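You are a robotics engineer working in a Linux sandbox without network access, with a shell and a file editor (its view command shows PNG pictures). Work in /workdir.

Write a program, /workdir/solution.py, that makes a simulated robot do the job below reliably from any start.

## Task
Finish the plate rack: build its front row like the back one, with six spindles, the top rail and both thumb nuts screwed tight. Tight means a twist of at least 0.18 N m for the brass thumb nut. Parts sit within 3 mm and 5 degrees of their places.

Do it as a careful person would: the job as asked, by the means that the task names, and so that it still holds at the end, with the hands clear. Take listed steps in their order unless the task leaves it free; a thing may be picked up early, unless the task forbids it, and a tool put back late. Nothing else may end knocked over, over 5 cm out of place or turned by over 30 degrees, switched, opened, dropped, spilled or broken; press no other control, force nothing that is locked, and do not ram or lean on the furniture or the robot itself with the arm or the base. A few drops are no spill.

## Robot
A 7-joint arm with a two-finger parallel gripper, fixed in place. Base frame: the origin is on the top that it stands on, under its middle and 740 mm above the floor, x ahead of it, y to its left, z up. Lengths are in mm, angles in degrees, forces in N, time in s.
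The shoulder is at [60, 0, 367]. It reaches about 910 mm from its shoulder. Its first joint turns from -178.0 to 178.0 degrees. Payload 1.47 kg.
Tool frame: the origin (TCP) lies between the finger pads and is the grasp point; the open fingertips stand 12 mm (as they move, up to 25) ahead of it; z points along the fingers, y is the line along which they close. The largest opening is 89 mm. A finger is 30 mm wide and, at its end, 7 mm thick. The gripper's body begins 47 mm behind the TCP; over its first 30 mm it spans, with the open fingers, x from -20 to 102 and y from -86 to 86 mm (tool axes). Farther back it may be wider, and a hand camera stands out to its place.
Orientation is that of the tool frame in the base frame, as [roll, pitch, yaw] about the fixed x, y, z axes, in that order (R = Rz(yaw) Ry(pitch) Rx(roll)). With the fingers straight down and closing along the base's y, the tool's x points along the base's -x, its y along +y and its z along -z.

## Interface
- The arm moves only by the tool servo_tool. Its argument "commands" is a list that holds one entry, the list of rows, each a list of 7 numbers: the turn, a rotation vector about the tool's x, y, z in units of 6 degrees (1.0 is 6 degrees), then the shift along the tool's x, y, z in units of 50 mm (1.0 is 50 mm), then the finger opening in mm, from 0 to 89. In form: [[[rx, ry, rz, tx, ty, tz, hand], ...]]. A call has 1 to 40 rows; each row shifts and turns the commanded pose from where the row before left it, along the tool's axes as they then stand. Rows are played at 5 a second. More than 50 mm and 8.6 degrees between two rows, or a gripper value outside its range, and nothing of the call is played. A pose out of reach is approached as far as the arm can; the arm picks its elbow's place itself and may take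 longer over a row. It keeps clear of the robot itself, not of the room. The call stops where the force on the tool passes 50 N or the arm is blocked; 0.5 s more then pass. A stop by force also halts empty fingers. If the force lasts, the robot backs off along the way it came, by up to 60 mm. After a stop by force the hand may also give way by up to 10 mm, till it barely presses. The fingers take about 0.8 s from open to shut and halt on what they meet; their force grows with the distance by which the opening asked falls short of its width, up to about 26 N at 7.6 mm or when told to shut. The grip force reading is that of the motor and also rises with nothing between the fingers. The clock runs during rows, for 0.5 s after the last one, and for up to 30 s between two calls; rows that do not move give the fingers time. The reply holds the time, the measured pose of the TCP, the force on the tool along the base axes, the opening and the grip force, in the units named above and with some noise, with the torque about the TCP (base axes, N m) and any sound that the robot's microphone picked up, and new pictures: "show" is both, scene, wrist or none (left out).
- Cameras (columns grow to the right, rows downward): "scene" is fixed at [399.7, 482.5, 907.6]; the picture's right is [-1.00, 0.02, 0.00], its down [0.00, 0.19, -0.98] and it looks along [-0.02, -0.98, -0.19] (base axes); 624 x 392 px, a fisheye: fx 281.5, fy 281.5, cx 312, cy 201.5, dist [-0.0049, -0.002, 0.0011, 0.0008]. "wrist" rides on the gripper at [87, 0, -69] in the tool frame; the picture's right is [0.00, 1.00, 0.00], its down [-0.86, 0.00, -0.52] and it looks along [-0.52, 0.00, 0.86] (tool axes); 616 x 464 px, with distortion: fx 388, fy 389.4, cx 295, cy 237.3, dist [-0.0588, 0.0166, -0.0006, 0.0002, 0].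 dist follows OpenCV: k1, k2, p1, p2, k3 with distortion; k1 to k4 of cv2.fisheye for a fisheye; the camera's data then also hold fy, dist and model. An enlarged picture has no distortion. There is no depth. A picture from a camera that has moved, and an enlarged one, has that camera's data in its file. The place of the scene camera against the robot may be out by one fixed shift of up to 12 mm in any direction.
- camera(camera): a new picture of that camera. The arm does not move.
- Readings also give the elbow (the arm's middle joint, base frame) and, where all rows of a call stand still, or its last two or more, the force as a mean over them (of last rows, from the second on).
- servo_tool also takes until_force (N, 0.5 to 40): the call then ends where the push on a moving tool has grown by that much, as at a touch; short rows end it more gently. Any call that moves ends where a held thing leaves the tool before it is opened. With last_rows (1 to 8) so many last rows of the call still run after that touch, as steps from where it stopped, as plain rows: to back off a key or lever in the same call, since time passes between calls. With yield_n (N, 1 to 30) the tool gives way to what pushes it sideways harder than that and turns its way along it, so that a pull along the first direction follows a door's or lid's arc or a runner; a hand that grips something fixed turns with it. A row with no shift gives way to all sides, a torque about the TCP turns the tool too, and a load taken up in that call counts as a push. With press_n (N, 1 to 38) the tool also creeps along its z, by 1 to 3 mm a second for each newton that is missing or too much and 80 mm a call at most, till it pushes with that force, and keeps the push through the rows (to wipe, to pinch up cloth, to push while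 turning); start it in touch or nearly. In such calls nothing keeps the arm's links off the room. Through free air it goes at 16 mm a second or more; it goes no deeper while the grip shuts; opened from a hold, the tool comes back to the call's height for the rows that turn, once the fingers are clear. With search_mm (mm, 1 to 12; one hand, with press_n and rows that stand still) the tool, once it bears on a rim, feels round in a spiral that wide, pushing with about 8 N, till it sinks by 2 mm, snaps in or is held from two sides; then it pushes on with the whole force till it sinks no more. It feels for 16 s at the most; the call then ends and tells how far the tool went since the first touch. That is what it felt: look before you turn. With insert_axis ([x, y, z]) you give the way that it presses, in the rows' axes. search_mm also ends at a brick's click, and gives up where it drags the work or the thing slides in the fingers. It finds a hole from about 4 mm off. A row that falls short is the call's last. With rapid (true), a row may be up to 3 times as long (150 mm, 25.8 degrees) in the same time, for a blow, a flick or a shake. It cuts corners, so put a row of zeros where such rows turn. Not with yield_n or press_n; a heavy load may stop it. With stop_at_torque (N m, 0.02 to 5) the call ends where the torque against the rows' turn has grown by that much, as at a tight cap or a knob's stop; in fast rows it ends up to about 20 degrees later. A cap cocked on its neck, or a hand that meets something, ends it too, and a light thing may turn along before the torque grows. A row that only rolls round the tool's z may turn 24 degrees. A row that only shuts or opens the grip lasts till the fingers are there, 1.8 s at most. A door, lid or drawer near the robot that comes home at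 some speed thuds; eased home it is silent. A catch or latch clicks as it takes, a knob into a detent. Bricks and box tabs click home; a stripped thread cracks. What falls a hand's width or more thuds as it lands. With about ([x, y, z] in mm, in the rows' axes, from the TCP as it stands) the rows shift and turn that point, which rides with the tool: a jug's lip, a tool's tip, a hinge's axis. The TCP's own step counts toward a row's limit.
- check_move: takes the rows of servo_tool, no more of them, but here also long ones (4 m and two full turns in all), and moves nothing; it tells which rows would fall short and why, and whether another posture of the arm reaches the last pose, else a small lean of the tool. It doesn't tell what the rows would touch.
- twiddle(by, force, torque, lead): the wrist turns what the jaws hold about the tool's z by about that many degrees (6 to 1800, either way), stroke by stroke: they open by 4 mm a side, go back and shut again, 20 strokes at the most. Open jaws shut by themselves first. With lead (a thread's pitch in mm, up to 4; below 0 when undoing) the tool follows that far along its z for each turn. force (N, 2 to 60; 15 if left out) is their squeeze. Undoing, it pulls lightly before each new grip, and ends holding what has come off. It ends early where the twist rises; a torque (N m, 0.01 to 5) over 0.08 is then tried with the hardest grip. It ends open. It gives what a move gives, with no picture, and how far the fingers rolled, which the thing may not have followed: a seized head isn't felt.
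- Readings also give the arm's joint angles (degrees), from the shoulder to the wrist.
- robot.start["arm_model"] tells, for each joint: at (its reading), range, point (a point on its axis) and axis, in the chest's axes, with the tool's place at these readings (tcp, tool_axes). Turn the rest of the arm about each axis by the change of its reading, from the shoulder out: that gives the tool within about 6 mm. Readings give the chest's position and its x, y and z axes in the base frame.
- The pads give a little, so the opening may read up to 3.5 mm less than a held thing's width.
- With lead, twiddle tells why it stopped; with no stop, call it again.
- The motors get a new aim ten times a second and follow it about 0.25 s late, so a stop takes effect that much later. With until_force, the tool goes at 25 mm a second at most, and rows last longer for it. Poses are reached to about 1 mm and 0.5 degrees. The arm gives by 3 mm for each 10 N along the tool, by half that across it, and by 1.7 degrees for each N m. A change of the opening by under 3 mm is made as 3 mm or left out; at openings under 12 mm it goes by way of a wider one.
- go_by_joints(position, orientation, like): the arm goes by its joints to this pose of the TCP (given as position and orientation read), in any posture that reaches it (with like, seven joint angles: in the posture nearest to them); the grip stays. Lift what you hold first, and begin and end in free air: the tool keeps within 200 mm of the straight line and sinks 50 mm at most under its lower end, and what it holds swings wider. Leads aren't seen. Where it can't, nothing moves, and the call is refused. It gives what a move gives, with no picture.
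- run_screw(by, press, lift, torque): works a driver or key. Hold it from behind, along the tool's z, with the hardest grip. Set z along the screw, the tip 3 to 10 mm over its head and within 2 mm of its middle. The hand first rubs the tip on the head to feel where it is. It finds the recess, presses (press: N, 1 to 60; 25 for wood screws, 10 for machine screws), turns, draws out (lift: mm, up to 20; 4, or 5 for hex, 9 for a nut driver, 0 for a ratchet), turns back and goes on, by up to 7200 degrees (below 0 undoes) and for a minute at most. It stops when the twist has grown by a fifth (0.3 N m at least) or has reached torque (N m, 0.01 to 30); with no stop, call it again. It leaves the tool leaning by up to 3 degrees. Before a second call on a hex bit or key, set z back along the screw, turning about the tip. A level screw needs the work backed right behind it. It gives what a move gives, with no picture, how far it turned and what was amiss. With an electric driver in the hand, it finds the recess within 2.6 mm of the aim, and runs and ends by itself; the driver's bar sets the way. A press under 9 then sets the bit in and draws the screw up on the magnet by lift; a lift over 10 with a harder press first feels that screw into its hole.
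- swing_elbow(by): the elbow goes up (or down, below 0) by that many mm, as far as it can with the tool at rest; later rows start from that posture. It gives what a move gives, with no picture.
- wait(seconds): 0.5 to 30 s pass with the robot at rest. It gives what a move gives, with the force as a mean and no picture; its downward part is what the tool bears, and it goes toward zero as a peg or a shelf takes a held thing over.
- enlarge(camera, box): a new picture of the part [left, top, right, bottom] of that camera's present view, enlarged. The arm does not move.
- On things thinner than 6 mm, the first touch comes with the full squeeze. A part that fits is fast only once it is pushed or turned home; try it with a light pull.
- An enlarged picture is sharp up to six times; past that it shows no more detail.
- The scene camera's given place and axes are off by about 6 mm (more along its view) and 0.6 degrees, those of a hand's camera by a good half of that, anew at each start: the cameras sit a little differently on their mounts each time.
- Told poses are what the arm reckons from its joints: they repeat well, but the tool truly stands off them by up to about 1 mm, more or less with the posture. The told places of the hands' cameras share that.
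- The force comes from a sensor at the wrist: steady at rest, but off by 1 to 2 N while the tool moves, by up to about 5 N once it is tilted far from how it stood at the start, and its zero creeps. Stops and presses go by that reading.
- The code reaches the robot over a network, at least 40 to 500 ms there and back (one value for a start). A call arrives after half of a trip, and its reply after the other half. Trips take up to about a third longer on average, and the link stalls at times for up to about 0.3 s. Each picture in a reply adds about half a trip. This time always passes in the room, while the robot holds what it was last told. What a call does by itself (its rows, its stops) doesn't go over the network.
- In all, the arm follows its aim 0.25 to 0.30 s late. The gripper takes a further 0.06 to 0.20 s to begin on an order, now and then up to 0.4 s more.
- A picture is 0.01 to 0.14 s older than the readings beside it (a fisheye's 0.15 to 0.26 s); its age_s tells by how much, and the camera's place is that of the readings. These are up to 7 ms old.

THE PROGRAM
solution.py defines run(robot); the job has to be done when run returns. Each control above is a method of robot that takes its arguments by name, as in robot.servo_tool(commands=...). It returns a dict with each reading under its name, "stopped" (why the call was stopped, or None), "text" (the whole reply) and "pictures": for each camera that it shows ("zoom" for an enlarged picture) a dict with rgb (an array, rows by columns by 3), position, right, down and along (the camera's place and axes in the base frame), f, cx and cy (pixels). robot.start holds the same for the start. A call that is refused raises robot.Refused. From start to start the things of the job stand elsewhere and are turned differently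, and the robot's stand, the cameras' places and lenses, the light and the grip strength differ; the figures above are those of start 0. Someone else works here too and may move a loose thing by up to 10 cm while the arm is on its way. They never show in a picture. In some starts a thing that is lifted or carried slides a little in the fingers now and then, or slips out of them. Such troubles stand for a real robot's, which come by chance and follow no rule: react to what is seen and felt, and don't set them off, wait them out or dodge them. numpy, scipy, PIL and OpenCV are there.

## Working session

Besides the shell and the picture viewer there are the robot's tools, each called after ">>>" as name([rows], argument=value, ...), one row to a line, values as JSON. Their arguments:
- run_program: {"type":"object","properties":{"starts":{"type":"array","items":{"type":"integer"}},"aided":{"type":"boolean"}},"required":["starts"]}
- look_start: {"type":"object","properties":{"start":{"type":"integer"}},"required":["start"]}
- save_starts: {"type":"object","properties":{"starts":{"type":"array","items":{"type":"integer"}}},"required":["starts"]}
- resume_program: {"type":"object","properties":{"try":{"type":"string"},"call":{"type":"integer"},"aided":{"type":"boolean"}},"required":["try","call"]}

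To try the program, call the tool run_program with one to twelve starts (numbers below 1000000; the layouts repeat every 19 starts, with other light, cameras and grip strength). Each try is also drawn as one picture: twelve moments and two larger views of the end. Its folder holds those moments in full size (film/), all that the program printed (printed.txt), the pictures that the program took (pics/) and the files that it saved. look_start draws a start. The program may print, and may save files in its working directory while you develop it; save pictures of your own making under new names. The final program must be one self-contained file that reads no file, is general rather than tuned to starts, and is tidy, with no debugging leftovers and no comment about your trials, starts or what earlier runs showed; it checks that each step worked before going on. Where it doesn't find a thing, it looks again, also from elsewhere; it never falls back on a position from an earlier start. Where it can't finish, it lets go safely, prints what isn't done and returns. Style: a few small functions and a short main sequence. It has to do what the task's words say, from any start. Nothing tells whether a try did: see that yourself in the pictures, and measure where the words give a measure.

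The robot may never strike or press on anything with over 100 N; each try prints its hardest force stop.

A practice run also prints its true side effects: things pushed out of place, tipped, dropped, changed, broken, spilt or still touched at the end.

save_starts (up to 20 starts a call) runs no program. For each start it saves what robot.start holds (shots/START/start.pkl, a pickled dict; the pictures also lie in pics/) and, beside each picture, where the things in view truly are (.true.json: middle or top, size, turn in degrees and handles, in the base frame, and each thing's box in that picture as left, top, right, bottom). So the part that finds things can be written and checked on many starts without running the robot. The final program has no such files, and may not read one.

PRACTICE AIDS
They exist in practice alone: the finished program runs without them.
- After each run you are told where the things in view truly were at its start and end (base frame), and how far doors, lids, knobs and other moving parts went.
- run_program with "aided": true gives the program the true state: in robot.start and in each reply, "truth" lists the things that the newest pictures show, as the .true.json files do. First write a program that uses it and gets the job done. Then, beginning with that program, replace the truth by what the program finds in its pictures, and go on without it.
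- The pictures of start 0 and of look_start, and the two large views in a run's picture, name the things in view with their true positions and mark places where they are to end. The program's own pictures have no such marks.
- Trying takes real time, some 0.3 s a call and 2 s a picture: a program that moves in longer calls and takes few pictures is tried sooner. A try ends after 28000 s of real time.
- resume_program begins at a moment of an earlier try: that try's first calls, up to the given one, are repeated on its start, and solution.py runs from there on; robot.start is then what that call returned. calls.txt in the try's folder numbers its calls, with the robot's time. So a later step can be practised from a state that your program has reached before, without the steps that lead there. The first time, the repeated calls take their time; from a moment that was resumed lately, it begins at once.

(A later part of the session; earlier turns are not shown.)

View /workdir/pics/m.png

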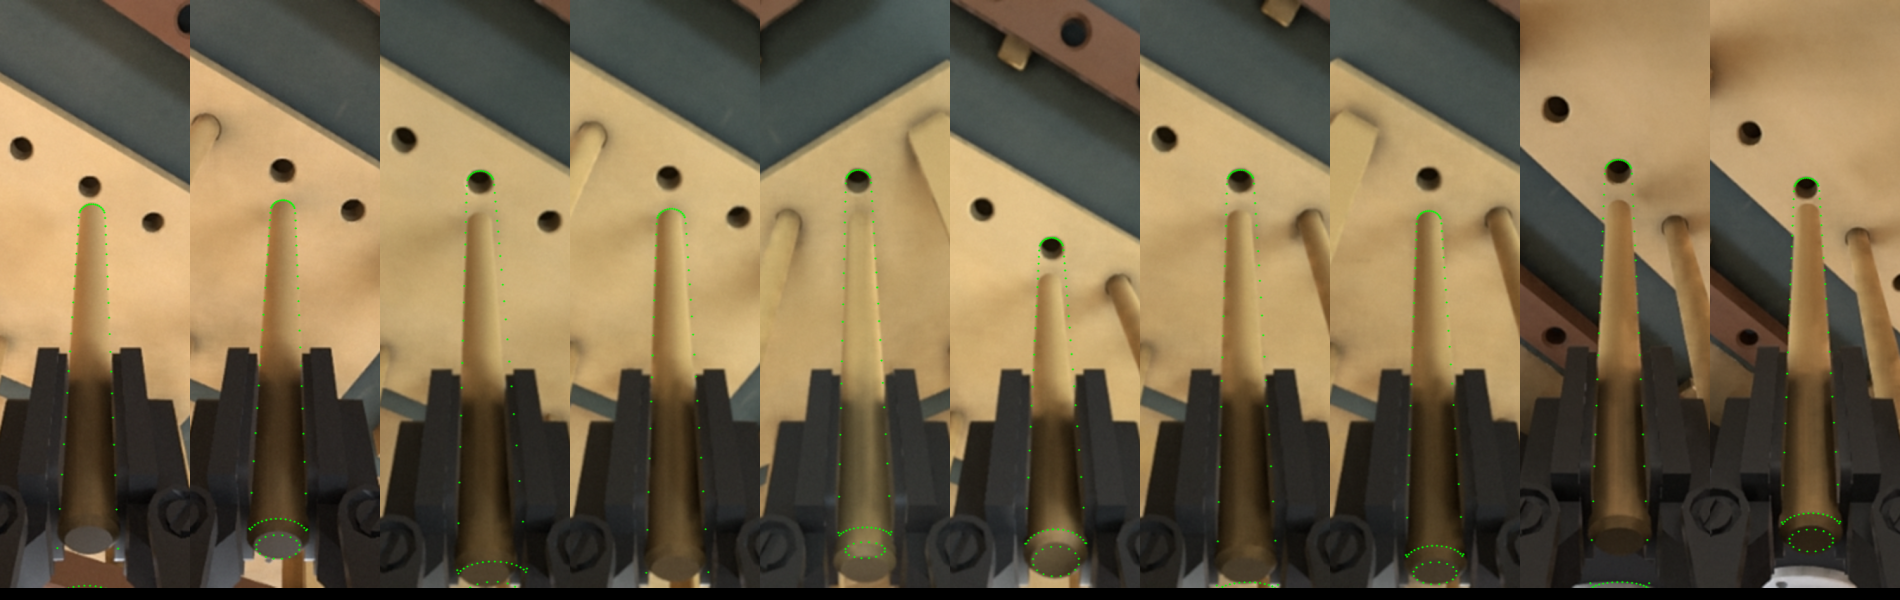

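```bash
cd /workdir && wc -l src/*.py dev/*.py && cat src/a_head.py src/b_vision.py
```

```text
  118 src/a_head.py
  281 src/b_vision.py
  107 src/c_parts.py
  115 src/d_arm.py
  176 src/e_plan.py
  230 src/f_steps.py
   39 dev/aided.py
   70 dev/base.py
   76 dev/c_old.py
    5 dev/calls.py
   15 dev/cam.py
   42 dev/data.py
  116 dev/dbg.py
    6 dev/ends.py
   39 dev/exp_drop.py
   30 dev/exp_probe.py
    9 dev/mont.py
   17 dev/moved.py
   12 dev/old.py
    8 dev/resume.py
    7 dev/show.py
   20 dev/t1.py
   10 dev/t10.py
   18 dev/t11.py
   19 dev/t12.py
   22 dev/t13.py
   33 dev/t14.py
   26 dev/t15.py
   10 dev/t16.py
   10 dev/t17.py
   21 dev/t18.py
   13 dev/t2.py
   11 dev/t3.py
   29 dev/t4.py
   18 dev/t5.py
   13 dev/t6.py
   21 dev/t7.py
    5 dev/t8.py
   14 dev/t9.py
   92 dev/vis.py
 1923 total
"""Finish the plate rack: six spindles, the top rail and two thumb nuts.

Everything is found with the hand camera. The rack's holes and dowel ends locate the rack and
calibrate that camera. Each part is measured just before it is taken and again in the fingers
just before it is fitted. Poses are 4 x 4 matrices in the base frame; mm and degrees throughout.
"""
from itertools import combinations

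import cv2
import numpy as np
from scipy import ndimage
from scipy.optimize import least_squares
from scipy.spatial import cKDTree
from scipy.spatial.transform import Rotation

# The kit. The rack's frame has x along the rows, y towards the finished row, z up from the mat.
ROW = np.arange(-105.0, 106.0, 42.0)
FRONT, BACK, POST = -60.0, 60.0, 147.0
BASE_TOP, HOLE_FLOOR, RAIL_TOP, STUD_TIP = 22.0, 4.0, 178.0, 191.0
HOLES = np.array([[x, FRONT, BASE_TOP - 0.5] for x in ROW])
DOWELS = np.array([[x, BACK, RAIL_TOP] for x in ROW])
SPINDLE_LENGTH, RAIL_HEIGHT, NUT_HEIGHT = 172.0, 18.0, 16.0
TABLE, HOLDER_FLOOR, HOLDER_TOP, RAIL_REST = -14.0, 2.0, 24.0, 10.0
NUT_LEAD_IN, THREAD_PITCH, TIGHT_TORQUE = 7.0, 1.0, 0.27
CLEAR = 245.0  # height of the TCP at which the empty hand passes over the whole kit

# The robot.
SHOULDER = np.array([60.0, 0.0, 367.0])
UPPER_ARM, FOREARM, FOREARM_KINK, WRIST_OFFSET, HAND_LENGTH = 297.7, 351.2, 12.75, 76.0, 247.0
FINGERTIP = 25.2
CAMERA_TILT = 31.0
UP = np.array([0.0, 0.0, 1.0])


class Trouble(Exception):
    """A step did not work as it should."""


# ---------------------------------------------------------------- geometry

def pose(position=(0, 0, 0), turn=(0, 0, 0)):
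    """A pose from a position and a rotation vector."""
    T = np.eye(4)
    T[:3, :3] = Rotation.from_rotvec(np.radians(turn)).as_matrix()
    T[:3, 3] = position
    return T


def upright(position, yaw):
    return pose(position, (0, 0, yaw))


def pointing_down(position, yaw, lean=0.0):
    """A tool pose with its x towards yaw and the fingers swung that way by lean."""
    return upright(position, yaw) @ pose(turn=(180, 0, 0)) @ pose(turn=(0, lean, 0))


def raised(T, height):
    return pose(UP * height) @ T


def backed(T, distance):
    return T @ pose((0, 0, -distance))


def inverse(T):
    return np.linalg.inv(T)


def apply(T, points):
    return np.asarray(points, float) @ T[:3, :3].T + T[:3, 3]


def turn_of(T):
    return np.degrees(Rotation.from_matrix(T[:3, :3]).as_rotvec())


def heading(vector):
    return np.degrees(np.arctan2(vector[..., 1], vector[..., 0]))


def bearing(point):
    return heading(point - SHOULDER)


def radius(point):
    return np.hypot(*(point - SHOULDER)[:2])


def polar(distance, angle, z):
    return apply(upright((*SHOULDER[:2], z), angle), (distance, 0, 0))


def wrapped(angle):
    return (angle + 180) % 360 - 180


def unit(vector):
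    return vector / np.maximum(np.linalg.norm(vector, axis=-1, keepdims=True), 1e-9)


def dot(a, b):
    return np.sum(a * b, -1, keepdims=True)


def angle_about(axis, a, b):
    return np.degrees(np.arctan2(dot(np.cross(a, b), axis), dot(a, b)))[..., 0]


def distance(a, b):
    return np.linalg.norm((a - b)[:3, 3])


def in_world(poses, points):
    """Points of a body at each of a stack of its poses."""
    return points @ np.swapaxes(poses[..., :3, :3], -1, -2) + poses[..., None, :3, 3]


# ---------------------------------------------------------------- pictures

class View:
    """A picture of the hand camera, with the camera's corrected pose."""

    def __init__(self, picture, told, correction, opening=np.inf):
        self.rgb = picture["rgb"].astype(np.float32)
        self.light = np.log(self.rgb @ np.float32([0.5, 0.4, 0.1]) + 12)
        self.tint = np.log(cv2.GaussianBlur(self.rgb, (0, 0), 0.7) + 12)
        self.focal = np.array([picture["f"], picture.get("fy", picture["f"])])
        self.centre = np.array([picture["cx"], picture["cy"]])
        self.dist = np.array(picture.get("dist", np.zeros(5)), float)
        self.told, self.opening = told, opening
        self.pose = told @ correction

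    @property
    def eye(self):
        return self.pose[:3, 3]

    def project(self, points):
        local = (np.asarray(points, float) - self.eye) @ self.pose[:3, :3]
        x, y = np.moveaxis(np.clip(local[..., :2] / np.maximum(local[..., 2:], 1e-3), -2, 2), -1, 0)
        k1, k2, p1, p2, k3 = self.dist
        r2 = x * x + y * y
        gain = 1 + r2 * (k1 + r2 * (k2 + r2 * k3))
        bent = np.stack([x * gain + 2 * p1 * x * y + p2 * (r2 + 2 * x * x),
                         y * gain + 2 * p2 * x * y + p1 * (r2 + 2 * y * y)], -1)
        return bent * self.focal + self.centre

    def rays(self, pixels):
        bent = (np.reshape(pixels, (-1, 1, 2)) - self.centre) / self.focal
        flat = cv2.undistortPoints(bent, np.eye(3), self.dist).reshape(-1, 2)
        return np.column_stack([flat, np.ones(len(flat))]) @ self.pose[:3, :3].T

    def at_height(self, pixels, z):
        rays = self.rays(pixels)
        return self.eye + rays * ((z - self.eye[2]) / np.minimum(rays[:, 2:], -0.01))

    def scale(self, points):
        """Pixels for each mm at these points."""
        return self.focal[0] / np.maximum((points - self.eye) @ self.pose[:3, 2], 1.0)

    def contains(self, pixels):
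        """Whether pixels lie in the picture and clear of the fingers."""
        x, y = np.moveaxis((pixels - self.centre) / self.focal, -1, 0)
        inside = np.all((pixels > 2) & (pixels < np.array(self.light.shape[::-1]) - 3), -1)
        beside = abs(x) - self.opening / 250
        return inside & ((y < 0.1) | (beside < 0) | (beside > 0.05 + 0.8 * y))

    def sample(self, layer, points):
        return read(layer, self.project(points))


def read(layer, pixels):
    """The values of an image at a two-dimensional array of pixels."""
    return cv2.remap(layer, pixels.astype(np.float32), None, cv2.INTER_LINEAR,
                     borderMode=cv2.BORDER_REPLICATE)


def grid(xs, ys, z=0.0):
    x, y = np.meshgrid(xs, ys)
    return np.stack([x, y, np.full(x.shape, float(z))], -1)


def peaks(score, spacing, floor):
    """The indices of the local maxima of an array, best first."""
    found = np.argwhere((score == ndimage.maximum_filter(score, spacing)) & (score > floor))
    return found[np.argsort(-score[tuple(found.T)])]


def stand_out(layer, inside, around):
    """How much higher a layer is under one mask than under another, at each place."""
    return cv2.filter2D(layer, -1, np.float32(inside / inside.sum() - around / around.sum()))


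# ---------------------------------------------------------------- round marks: holes and dowel ends

def blobs(view, sign):
    """Pixels and radii of the dark (sign -1) or light (sign 1) round spots in a picture."""
    sigmas = 2 * 1.3 ** np.arange(8)
    roundness = []
    for sigma in sigmas:
        smooth = cv2.GaussianBlur(-sign * view.light, (0, 0), sigma)
        xx, yy, xy = (cv2.Sobel(smooth, -1, *order) / 4 for order in ((2, 0), (0, 2), (1, 1)))
        roundness.append(sigma ** 2 * ((xx + yy) / 2 - np.hypot((xx - yy) / 2, xy)))
    found = peaks(np.array(roundness), (5, 7, 7), 0.05)[:120]
    return found[:, :0:-1].astype(float), 1.41 * sigmas[found[:, 0]]


def level_rows(view, pixels, radii):
    """The two ends of every level row of six spots that has the spindles' spacing and size."""
    rays = view.rays(pixels)
    drop = np.maximum(-rays[:, 2], 0.05)
    spots, sizes = rays[:, :2] / drop[:, None], radii / view.focal[0] / drop
    a, b = np.triu_indices(len(spots), 1)
    depth = np.ptp(ROW) / np.maximum(np.linalg.norm(spots[a] - spots[b], axis=1), 1e-6)
    between = spots[a, None] + np.linspace(0.2, 0.8, 4)[:, None] * (spots[b] - spots[a])[:, None]
    misses = cKDTree(spots).query(between)[0] * depth[:, None]
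    good = (((misses < 3).sum(1) >= 3) & (depth > 90) & (depth < 900)
            & (abs(sizes[a] * depth - 6.5) < 3.5) & (abs(sizes[b] * depth - 6.5) < 3.5))
    return [[view.eye + d * np.append(spots[k], -1) for k in (i, j)]
            for i, j, d in zip(a[good], b[good], depth[good])]


def spot_rack(view):
    """The likeliest pose of the rack in a picture, and how many of its twelve marks agree."""
    kinds = [(marks, *blobs(view, sign)) for marks, sign in ((HOLES, -1), (DOWELS, 1))]
    kinds = [kind for kind in kinds if len(kind[1]) >= 5]

    def agreement(rack):
        total = 0.0
        for marks, pixels, _ in kinds:
            marks = apply(rack, marks)
            misses = cKDTree(view.at_height(pixels, marks[0, 2])).query(marks)[0]
            total += np.maximum(0, 1 - (misses / 12) ** 2).sum()
        return total

    guesses = [upright((a + b) / 2, heading(b - a) + flip) @ pose(-marks.mean(0))
               for marks, pixels, radii in kinds
               for a, b in level_rows(view, pixels, radii) for flip in (0, 180)]
    return max(((g, agreement(g)) for g in guesses), key=lambda g: g[1], default=(None, 0.0))


def find_disc(view, near, size, sign, reach):
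    """The middle of a level dark or light disc of radius size within reach of a point, or None."""
    step = 0.5
    span = np.arange(-int((reach + 1.6 * size) / step), int((reach + 1.6 * size) / step) + 1) * step
    patch = grid(span, span)
    away = np.linalg.norm(patch, axis=-1)
    score = stand_out(sign * view.sample(view.light, near + patch), away < 0.9 * size,
                      (away > 1.1 * size) & (away < 1.45 * size))
    middle = near + patch.reshape(-1, 3)[np.argmax(np.where(away <= reach, score, -9))]
    spokes, radii = circle(1.0, count=40)[0], np.linspace(0.55, 1.45, 37) * size
    terms = np.column_stack([spokes[:, :2], np.ones(len(spokes))])
    for _ in range(2):
        profiles = sign * view.sample(view.light, middle + spokes[:, None] * radii[:, None])
        fall = -ndimage.gaussian_filter1d(profiles, 2, order=1, mode="nearest")
        steepest = np.maximum(fall - 0.6 * fall.max(1, keepdims=True), 1e-9)
        rim, weight = steepest @ radii / steepest.sum(1), np.ones(len(spokes))
        for _ in range(5):
            dx, dy, found_size = np.linalg.lstsq(terms * weight[:, None], rim * weight, rcond=None)[0]
            error = rim - terms @ (dx, dy, found_size)
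            weight = 1 / np.hypot(1, error / 0.25)
        middle = middle + (dx, dy, 0)
    clear = (abs(error) < 0.7) & (profiles[:, :8].mean(1) - profiles[:, -8:].mean(1) > 0.2)
    whole = view.contains(view.project(middle + size * spokes)).all()
    return middle if whole and clear.mean() > 0.8 and abs(found_size / size - 1) < 0.2 else None


def sighting(view, rack):
    """A view, the rack's marks that it shows near their places, and their pixels."""
    pairs = [(mark, find_disc(view, apply(rack, mark), size, sign, 8))
             for marks, size, sign in ((HOLES, 6.0, -1), (DOWELS, 5.4, 1)) for mark in marks]
    pairs = np.reshape([pair for pair in pairs if pair[1] is not None], (-1, 2, 3))
    return view, pairs[:, 0], view.project(pairs[:, 1])


def calibrate(sightings, correction, rack, freedom):
    """The camera's correction and the rack's pose that fit the sightings best, and the misfit.

    freedom is how far the camera and the rack's height may be off."""
    def unpack(x):
        return correction @ pose(x[:3], x[3:6]), rack @ upright((*x[7:9], x[6]), x[9])

    def misfit(x):
        correction, placed = unpack(x)
        errors = [x[:7] * (1, 1, 1, 1, 1, 1, 0.1) / freedom]
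        for view, marks, pixels in sightings:
            view.pose = view.told @ correction
            points = apply(placed, marks)
            errors.append(((view.project(points) - pixels) / view.scale(points)[:, None]).ravel())
        return np.concatenate(errors)

    best = least_squares(misfit, np.zeros(10), loss="soft_l1", f_scale=0.3)
    return *unpack(best.x), np.median(abs(best.fun[7:]))


# ---------------------------------------------------------------- outlines of the parts
# An outline is a pair of arrays in the part's frame: points, and the directions along it there.

def circle(size, centre=(0, 0, 0), count=24, towards=0.0, arc=360.0):
    angles = np.radians(towards + arc * ((np.arange(count) + 0.5) / count - 0.5))
    spokes = np.column_stack([np.cos(angles), np.sin(angles), np.zeros(count)])
    return centre + size * spokes, np.cross(UP, spokes)


def line(start, end, count):
    return np.linspace(start, end, count), np.tile(unit(np.subtract(end, start, dtype=float)), (count, 1))


def joined(*outlines):
    return tuple(np.concatenate(arrays) for arrays in zip(*outlines))


def rectangle(length, width, z, counts):
    corners = np.array([(x * length / 2, y * width / 2, z) for x, y in ((-1, -1), (1, -1), (1, 1), (-1, 1))])
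    return joined(*(line(a + 2 * unit(b - a), b - 2 * unit(b - a), count)
                    for a, b, count in zip(corners, np.roll(corners, -1, 0), 2 * counts)))


def flanks(eye, size, low, high, count):
    """The two edges of an upright cylinder as they are seen from eye."""
    side = size * unit(np.cross(UP, eye))
    return joined(*(line(s * side + UP * low, s * side + UP * high, count) for s in (-1, 1)))


def across(view, poses, outline):
    """The pixels of an outline at each of the poses, and steps of one mm across it there."""
    points = in_world(poses, outline[0])
    pixels = view.project(points)
    tangent = unit(view.project(in_world(poses, outline[0] + 0.1 * outline[1])) - pixels)
    return pixels, tangent[..., ::-1] * (1, -1) * view.scale(points)[..., None]


def edge_support(view, poses, outline, width):
    """For each pose, from 0 to 1: how clearly the picture has edges along the outline, within width."""
    smooth, support = cv2.GaussianBlur(view.tint, (0, 0), 0.7), []
    for batch in np.array_split(poses, len(poses) // 4000 + 1):
        pixels, steps = across(view, batch, outline)
        over, along = (np.linalg.norm(read(smooth, pixels + step) - read(smooth, pixels - step), axis=-1)
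                       for step in (width * steps, width * steps[..., ::-1] * (1, -1)))
        support.append(np.mean(np.maximum(over - along, 0) / (over + 0.08) * view.contains(pixels), -1))
    return np.concatenate(support)


def nearest_edges(view, T, outline, reach):
    """For each point of an outline: the pixel of the clearest edge nearby, the way across, a weight."""
    (pixels,), (steps,) = across(view, T[None], outline)
    offsets = np.linspace(-1.5 * reach, 1.5 * reach, 61)
    profiles = read(view.rgb, pixels[:, None] + steps[:, None] * offsets[:, None])
    blur = max(2.0, 0.6 / (view.scale(apply(T, outline[0].mean(0))) * (offsets[1] - offsets[0])))
    slope = np.linalg.norm(ndimage.gaussian_filter1d(profiles, blur, 1, order=1, mode="nearest"), axis=-1)
    best = np.argmax(slope * np.exp(-0.5 * (offsets / reach) ** 2), 1)[:, None]
    height = np.take_along_axis(slope, best, 1)
    crest = np.maximum(slope - 0.7 * height, 1e-9) * (abs(np.arange(61) - best) <= 2 * blur)
    contrast = 2.5 * blur * height[:, 0] / (2 * profiles.mean((1, 2)) + 40)
    weight = contrast ** 2 / (contrast ** 2 + 0.06 ** 2) * view.contains(pixels)
    found = pixels + steps * (crest @ offsets / crest.sum(1))[:, None]
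    return found, steps / (np.sum(steps ** 2, 1, keepdims=True) + 1e-9), weight


def fit_outline(views, shape, guess, freedom, reach=1.5):
    """The pose near guess at which shape(eye) lies on the pictures' edges, and the share that does.

    freedom tells how far the part may be off along and about each of its own axes."""
    outlines = [shape(apply(inverse(guess), view.eye)) for view in views]
    x = np.zeros(6)

    def placed(x):
        return guess @ pose(*(x * freedom).reshape(2, 3))

    def gaps(x, edges):
        return np.concatenate([np.sum((view.project(apply(placed(x), outline[0])) - found) * way, 1)
                               for view, outline, (found, way, _) in zip(views, outlines, edges)])

    for within in (reach, 0.6 * reach, 0.4 * reach):
        edges = [nearest_edges(view, placed(x), outline, within) for view, outline in zip(views, outlines)]
        weight = np.concatenate([edge[2] for edge in edges])
        for _ in range(4):
            gap = gaps(x, edges)
            slopes = np.column_stack([(gaps(x + d, edges) - gap) / 0.01 for d in 0.01 * np.eye(6)])
            trust = weight / (1 + (gap / (0.3 * within)) ** 2) / 0.4 ** 2
            x = x - np.linalg.solve(slopes.T * trust @ slopes + np.eye(6), slopes.T * trust @ gap + x)
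    seen = sum(view.contains(view.project(apply(placed(x), o[0]))).sum() for view, o in zip(views, outlines))
    return placed(x), np.sum(weight * (abs(gaps(x, edges)) < 0.3 * reach)) / max(seen, 20)


def refit(views, shape, guess, others, freedom, reach=2.0):
    """As fit_outline, but where that fits poorly it also tries the likeliest of some other poses."""
    best, share = fit_outline(views, shape, guess, freedom, reach)
    if share > 0.75:
        return best, share
    support = sum(edge_support(view, others, shape(apply(inverse(guess), view.eye)), 1.0) for view in views)
    ends, fits = in_world(others, shape(UP)[0][::10]), [(best, share, 0.12)]
    for _ in range(6):
        k = np.argmax(support)
        fits.append((*fit_outline(views, shape, others[k], freedom, reach), 0.0))
        support[abs(ends - ends[k]).max((1, 2)) < 5] = 0
    return max(fits, key=lambda fit: fit[1] + fit[2])[:2]
```

```bash
cd /workdir && cat src/c_parts.py src/d_arm.py
```

```text
# ---------------------------------------------------------------- the kinds of part
# Each has its frame in the middle of its underside. masks(|x|, |y|) are the part and its
# surroundings seen from above, hue is what sets it off, grips are poses of the tool on it,
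# and sink is how far it goes down into its place.

def slides(xs, zs, turns):
    """The ways in which a part may have moved between the pads, in the tool's frame."""
    return np.reshape(np.array([pose((x, 0, z)) for x in xs for z in zs])[:, None]
                      @ [pose(turn=(0, turn, 0)) for turn in turns], (-1, 4, 4))


class Holder:
    size, hue, contrast, turns = (35.0, 35.0, HOLDER_TOP), (0.5, 0, 0.5), 0.4, (0,)

    @staticmethod
    def masks(x, y):
        return (np.maximum(x, y) < 15) & (np.hypot(x, y) > 9), abs(np.maximum(x, y) - 24) < 4

    @staticmethod
    def outline(eye):
        return rectangle(*Holder.size, [7, 7])


class Spindle:
    name, size, opening, hover, sink = "spindle", (12.0, 12.0, SPINDLE_LENGTH), 30.0, 66.0, BASE_TOP - HOLE_FLOOR
    grips = [pointing_down((-3, 0, SPINDLE_LENGTH - 20), 0, lean) for lean in (0, 12, -12, 24, -24)]
    symmetry = range(0, 360, 15)
    put_turns = [side + turn for side in (-90, 90) for turn in (-30, 30, -45, 45)]
    details = [((0, 0, 0), 70), ((0, 0, 166), 50)]
    slides = slides(range(-10, 11, 2), range(-2, 45, 2), np.arange(-24, 24.1, 0.6))

    @staticmethod
    def outline(eye):
        outlines = [flanks(eye, 6.0, 4, SPINDLE_LENGTH - 4, 20)]
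        for z, outward in ((0, -1), (SPINDLE_LENGTH, 1)):
            facing = (eye[2] - z) * outward / (np.hypot(*eye[:2]) + 1)
            face = circle(4.4, (0, 0, z), 16, heading(eye), 360 if facing > 0.15 else 120)
            shoulder = circle(6.0, (0, 0, z - 2.5 * outward), 16, heading(eye), 150)
            outlines += [shoulder] if facing < -1 else [face] if facing < 0.15 else [face, shoulder]
        return joined(*outlines)


class Rail:
    name, size, opening, hover, sink = "top rail", (330.0, 28.0, RAIL_HEIGHT), 40.0, 80.0, STUD_TIP - RAIL_TOP + RAIL_HEIGHT
    hue, contrast, turns = (1, -2, 1), 0.08, range(-90, 90, 3)
    grips = [pointing_down((x, 0, 23 + abs(lean) / 8), 0, lean) for x in (0, -42, 42) for lean in (0, 12, -12, 24, -24, 36)]
    symmetry = put_turns = (0, 180)
    details = []
    slides = slides(range(-20, 21, 2), range(-2, 21, 2), range(-20, 21, 1))

    @staticmethod
    def masks(x, y):
        return (x < 163) & (y < 12), (x < 180) & (y < 25) & ((x > 167) | (y > 17))

    @staticmethod
    def outline(eye):
        holes = [circle(size, (x, 0, RAIL_HEIGHT - depth), 12) for x in ROW for size, depth in ((6.4, 2), (8.4, 0))]
        return joined(rectangle(*Rail.size, [34, 6]), *holes)


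class Nut:
    name, size, opening, hover, sink = "thumb nut", (25.0, 25.0, NUT_HEIGHT), 42.0, 60.0, NUT_LEAD_IN
    hue, contrast, turns = (0, 1, -1), 0.33, (0,)
    grips = [pointing_down(UP * (4 + 15 * np.sin(np.radians(abs(lean)))), 0, lean) @ pose((0, 0, -FINGERTIP))
             for lean in (0, 12, -12, 24, -24, 33)]
    symmetry = put_turns = range(0, 360, 15)
    details = [((0, 0, 12), 70)]
    slides = slides(np.arange(-12, 13, 1.5), np.arange(-3, 14, 1.5), range(-30, 31, 6))

    @staticmethod
    def masks(x, y):
        return abs(np.hypot(x, y) - 8) < 4, abs(np.hypot(x, y) - 18) < 4

    @staticmethod
    def outline(eye):
        near = 5.2 if np.hypot(*eye[:2]) > 12 else 15.2
        return joined(circle(3.3, (0, 0, NUT_HEIGHT), 16), circle(12.3, (0, 0, near), 10, heading(eye), 120),
                      circle(12.3, (0, 0, 15.2), 16, heading(-eye), 180))


# ---------------------------------------------------------------- finding parts that lie level

MAP = grid(*[np.arange(-270, 271, 1.5)] * 2)


def top_view(views, frame, hue):
    """A map of a hue on a level plane; the median of the views hides what stands higher."""
    pixels = [view.project(apply(frame, MAP)) for view in views]
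    maps = np.ma.array([read(view.tint @ np.float32(hue), p) for view, p in zip(views, pixels)],
                       mask=[~view.contains(p) for view, p in zip(views, pixels)])
    merged = np.ma.median(maps, 0)
    return np.float32(merged.filled(np.ma.median(merged)))


def find_level(views, frame, kind):
    """The poses of the things of a kind that stand on the plane of a frame, clearest first."""
    layer, scores = top_view(views, raised(frame, kind.size[2]), kind.hue), []
    for turn in kind.turns:
        inside, around = kind.masks(*np.moveaxis(abs(apply(upright((0, 0, 0), -turn), MAP)), -1, 0)[:2])
        window = ndimage.find_objects(np.uint8(around))[0]
        scores.append(stand_out(layer, inside[window], around[window]))
    fits = [(*fit_outline(views, kind.outline, frame @ upright(MAP[i, j], kind.turns[k]), (3, 3, 1, 0.1, 0.1, 3), 3),
             scores[k][i, j]) for k, i, j in peaks(np.array(scores), (99, 15, 15), kind.contrast)[:12]]
    log('level', kind.__name__, [(round(float(s), 2), round(float(c), 2)) for _, s, c in fits[:5]])
    return [T for T, support, contrast in sorted(fits, key=lambda fit: -fit[1] * fit[2]) if support > 0.5]


# ---------------------------------------------------------------- the arm

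def yaw_of(tool):
    return heading(tool[:3, 1]) + 90


def twist_of(tool, near=0.0):
    """Roughly the angle of the arm's last joint at a pose."""
    return near + wrapped(bearing(tool[:3, 3]) - yaw_of(tool) - near)


def route(a, b, step, twist=0.0):
    """Poses from a to b that swing round the robot and keep its last joint within range."""
    start, end = (np.array([radius(T[:3, 3]), bearing(T[:3, 3]), T[2, 3], 0.0]) for T in (a, b))
    end[3] = end[1] - start[1] - twist_of(b) + twist_of(a, twist)
    tilt = turn_of(inverse(upright((0, 0, 0), end[3]) @ a) @ b)
    length = np.linalg.norm((end - start) * (1, np.radians(max(start[0], end[0])), 1, 0))
    count = int(max(length / step, (abs(end[3]) + np.linalg.norm(tilt)) / 8)) + 1
    level = pose(-a[:3, 3]) @ a
    return [upright(polar(*place[:3]), place[3]) @ level @ pose(turn=tilt * share)
            for share in np.arange(1, count + 1) / count for place in [start + share * (end - start)]]


def camera_pose(picture):
    T = pose(picture["position"])
    T[:3, :3] = Rotation.from_matrix(np.column_stack([picture[k] for k in ("right", "down", "along")])).as_matrix()
    return T


class Arm:
    """The robot's controls in terms of poses; aim is the pose that its motors are told to hold."""

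    def __init__(self, robot):
        self.robot, self.reading = robot, robot.start
        self.aim, self.opening = self.tool, 89.0
        self.mount = inverse(self.tool) @ camera_pose(robot.start["pictures"]["wrist"])
        self.correction = np.eye(4)

    @property
    def tool(self):
        T = pose(self.reading["position"])
        T[:3, :3] = Rotation.from_euler("xyz", self.reading["orientation"], degrees=True).as_matrix()
        return T

    def rows(self, poses):
        steps = [inverse(a) @ b for a, b in zip([self.aim, *poses], poses)]
        return [[float(x) for x in (*turn_of(s) / 6, *s[:3, 3] / 50, self.opening)] for s in steps]

    def path(self, goals, step):
        poses = route(self.aim, goals[0], step, self.reading["joint angles"][6])
        return poses + [T for a, b in zip(goals, goals[1:]) for T in route(a, b, step)]

    def can_reach(self, goals):
        poses = self.path(goals, 45)
        sparse = poses[::-(len(poses) // 40 + 1)][::-1]
        return "would fall short" not in self.robot.check_move(commands=[self.rows(sparse)])

    def play(self, poses, **options):
        """Runs through the poses; returns why the robot stopped early, or None."""
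        for first in range(0, len(poses), 40):
            batch = poses[first:first + 40]
            self.reading = self.robot.servo_tool(commands=[self.rows(batch)], **options)
            stopped = self.reading["stopped"] or next((k for k in self.reading if "out of reach" in k), None)
            if stopped:
                self.aim = self.tool
                return stopped
            self.aim = batch[-1]
        return None

    def move(self, *goals, step=40):
        """A move through free air, which ends at rest."""
        stopped = self.play(self.path(goals, step) + [goals[-1]] * 2)
        if stopped:
            raise Trouble(f"the arm was stopped: {stopped}")
        error = inverse(self.aim) @ self.tool
        if np.linalg.norm(error[:3, 3]) > 1.8 or np.linalg.norm(turn_of(error)) > 0.8:
            self.aim = self.tool

    def place(self, goal):
        """A short move that is corrected until the tool stands right over the goal."""
        self.move(goal, step=15)
        for _ in range(3):
            error = goal @ inverse(self.tool)
            if np.linalg.norm((goal - self.tool)[:2, 3]) < 0.4:
                break
            self.move(error @ self.aim)

    def feel_down(self, depth, force, step):
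        """Goes straight down until it meets something; tells whether it did."""
        return bool(self.play(self.path([raised(self.aim, -depth)], step), until_force=force))

    def grip(self, opening):
        self.opening = opening
        self.play([self.aim] * 2)

    def level_elbow(self):
        if abs(self.reading["joint angles"][2]) > 20:
            self.reading = self.robot.swing_elbow(by=300)

    def view(self, picture, opening=np.inf):
        told = camera_pose(picture)
        told[:3, 3] = (self.tool @ self.mount)[:3, 3]
        return View(picture, told, self.correction, opening)

    def look(self):
        return self.view(self.robot.camera(camera="wrist")["pictures"]["wrist"], self.reading["opening"])

    def zoom(self, view, point, size):
        """An enlarged picture, size mm wide, of a point in the present view."""
        half = np.array([0.5, 0.375]) * max(size * view.scale(point), 104)
        middle = np.clip(view.project(point), half, view.light.shape[::-1] - half)
        box = [int(x) for x in (*middle - half, *middle + half)]
        return self.view(self.robot.enlarge(camera="wrist", box=box)["pictures"]["zoom"])
```

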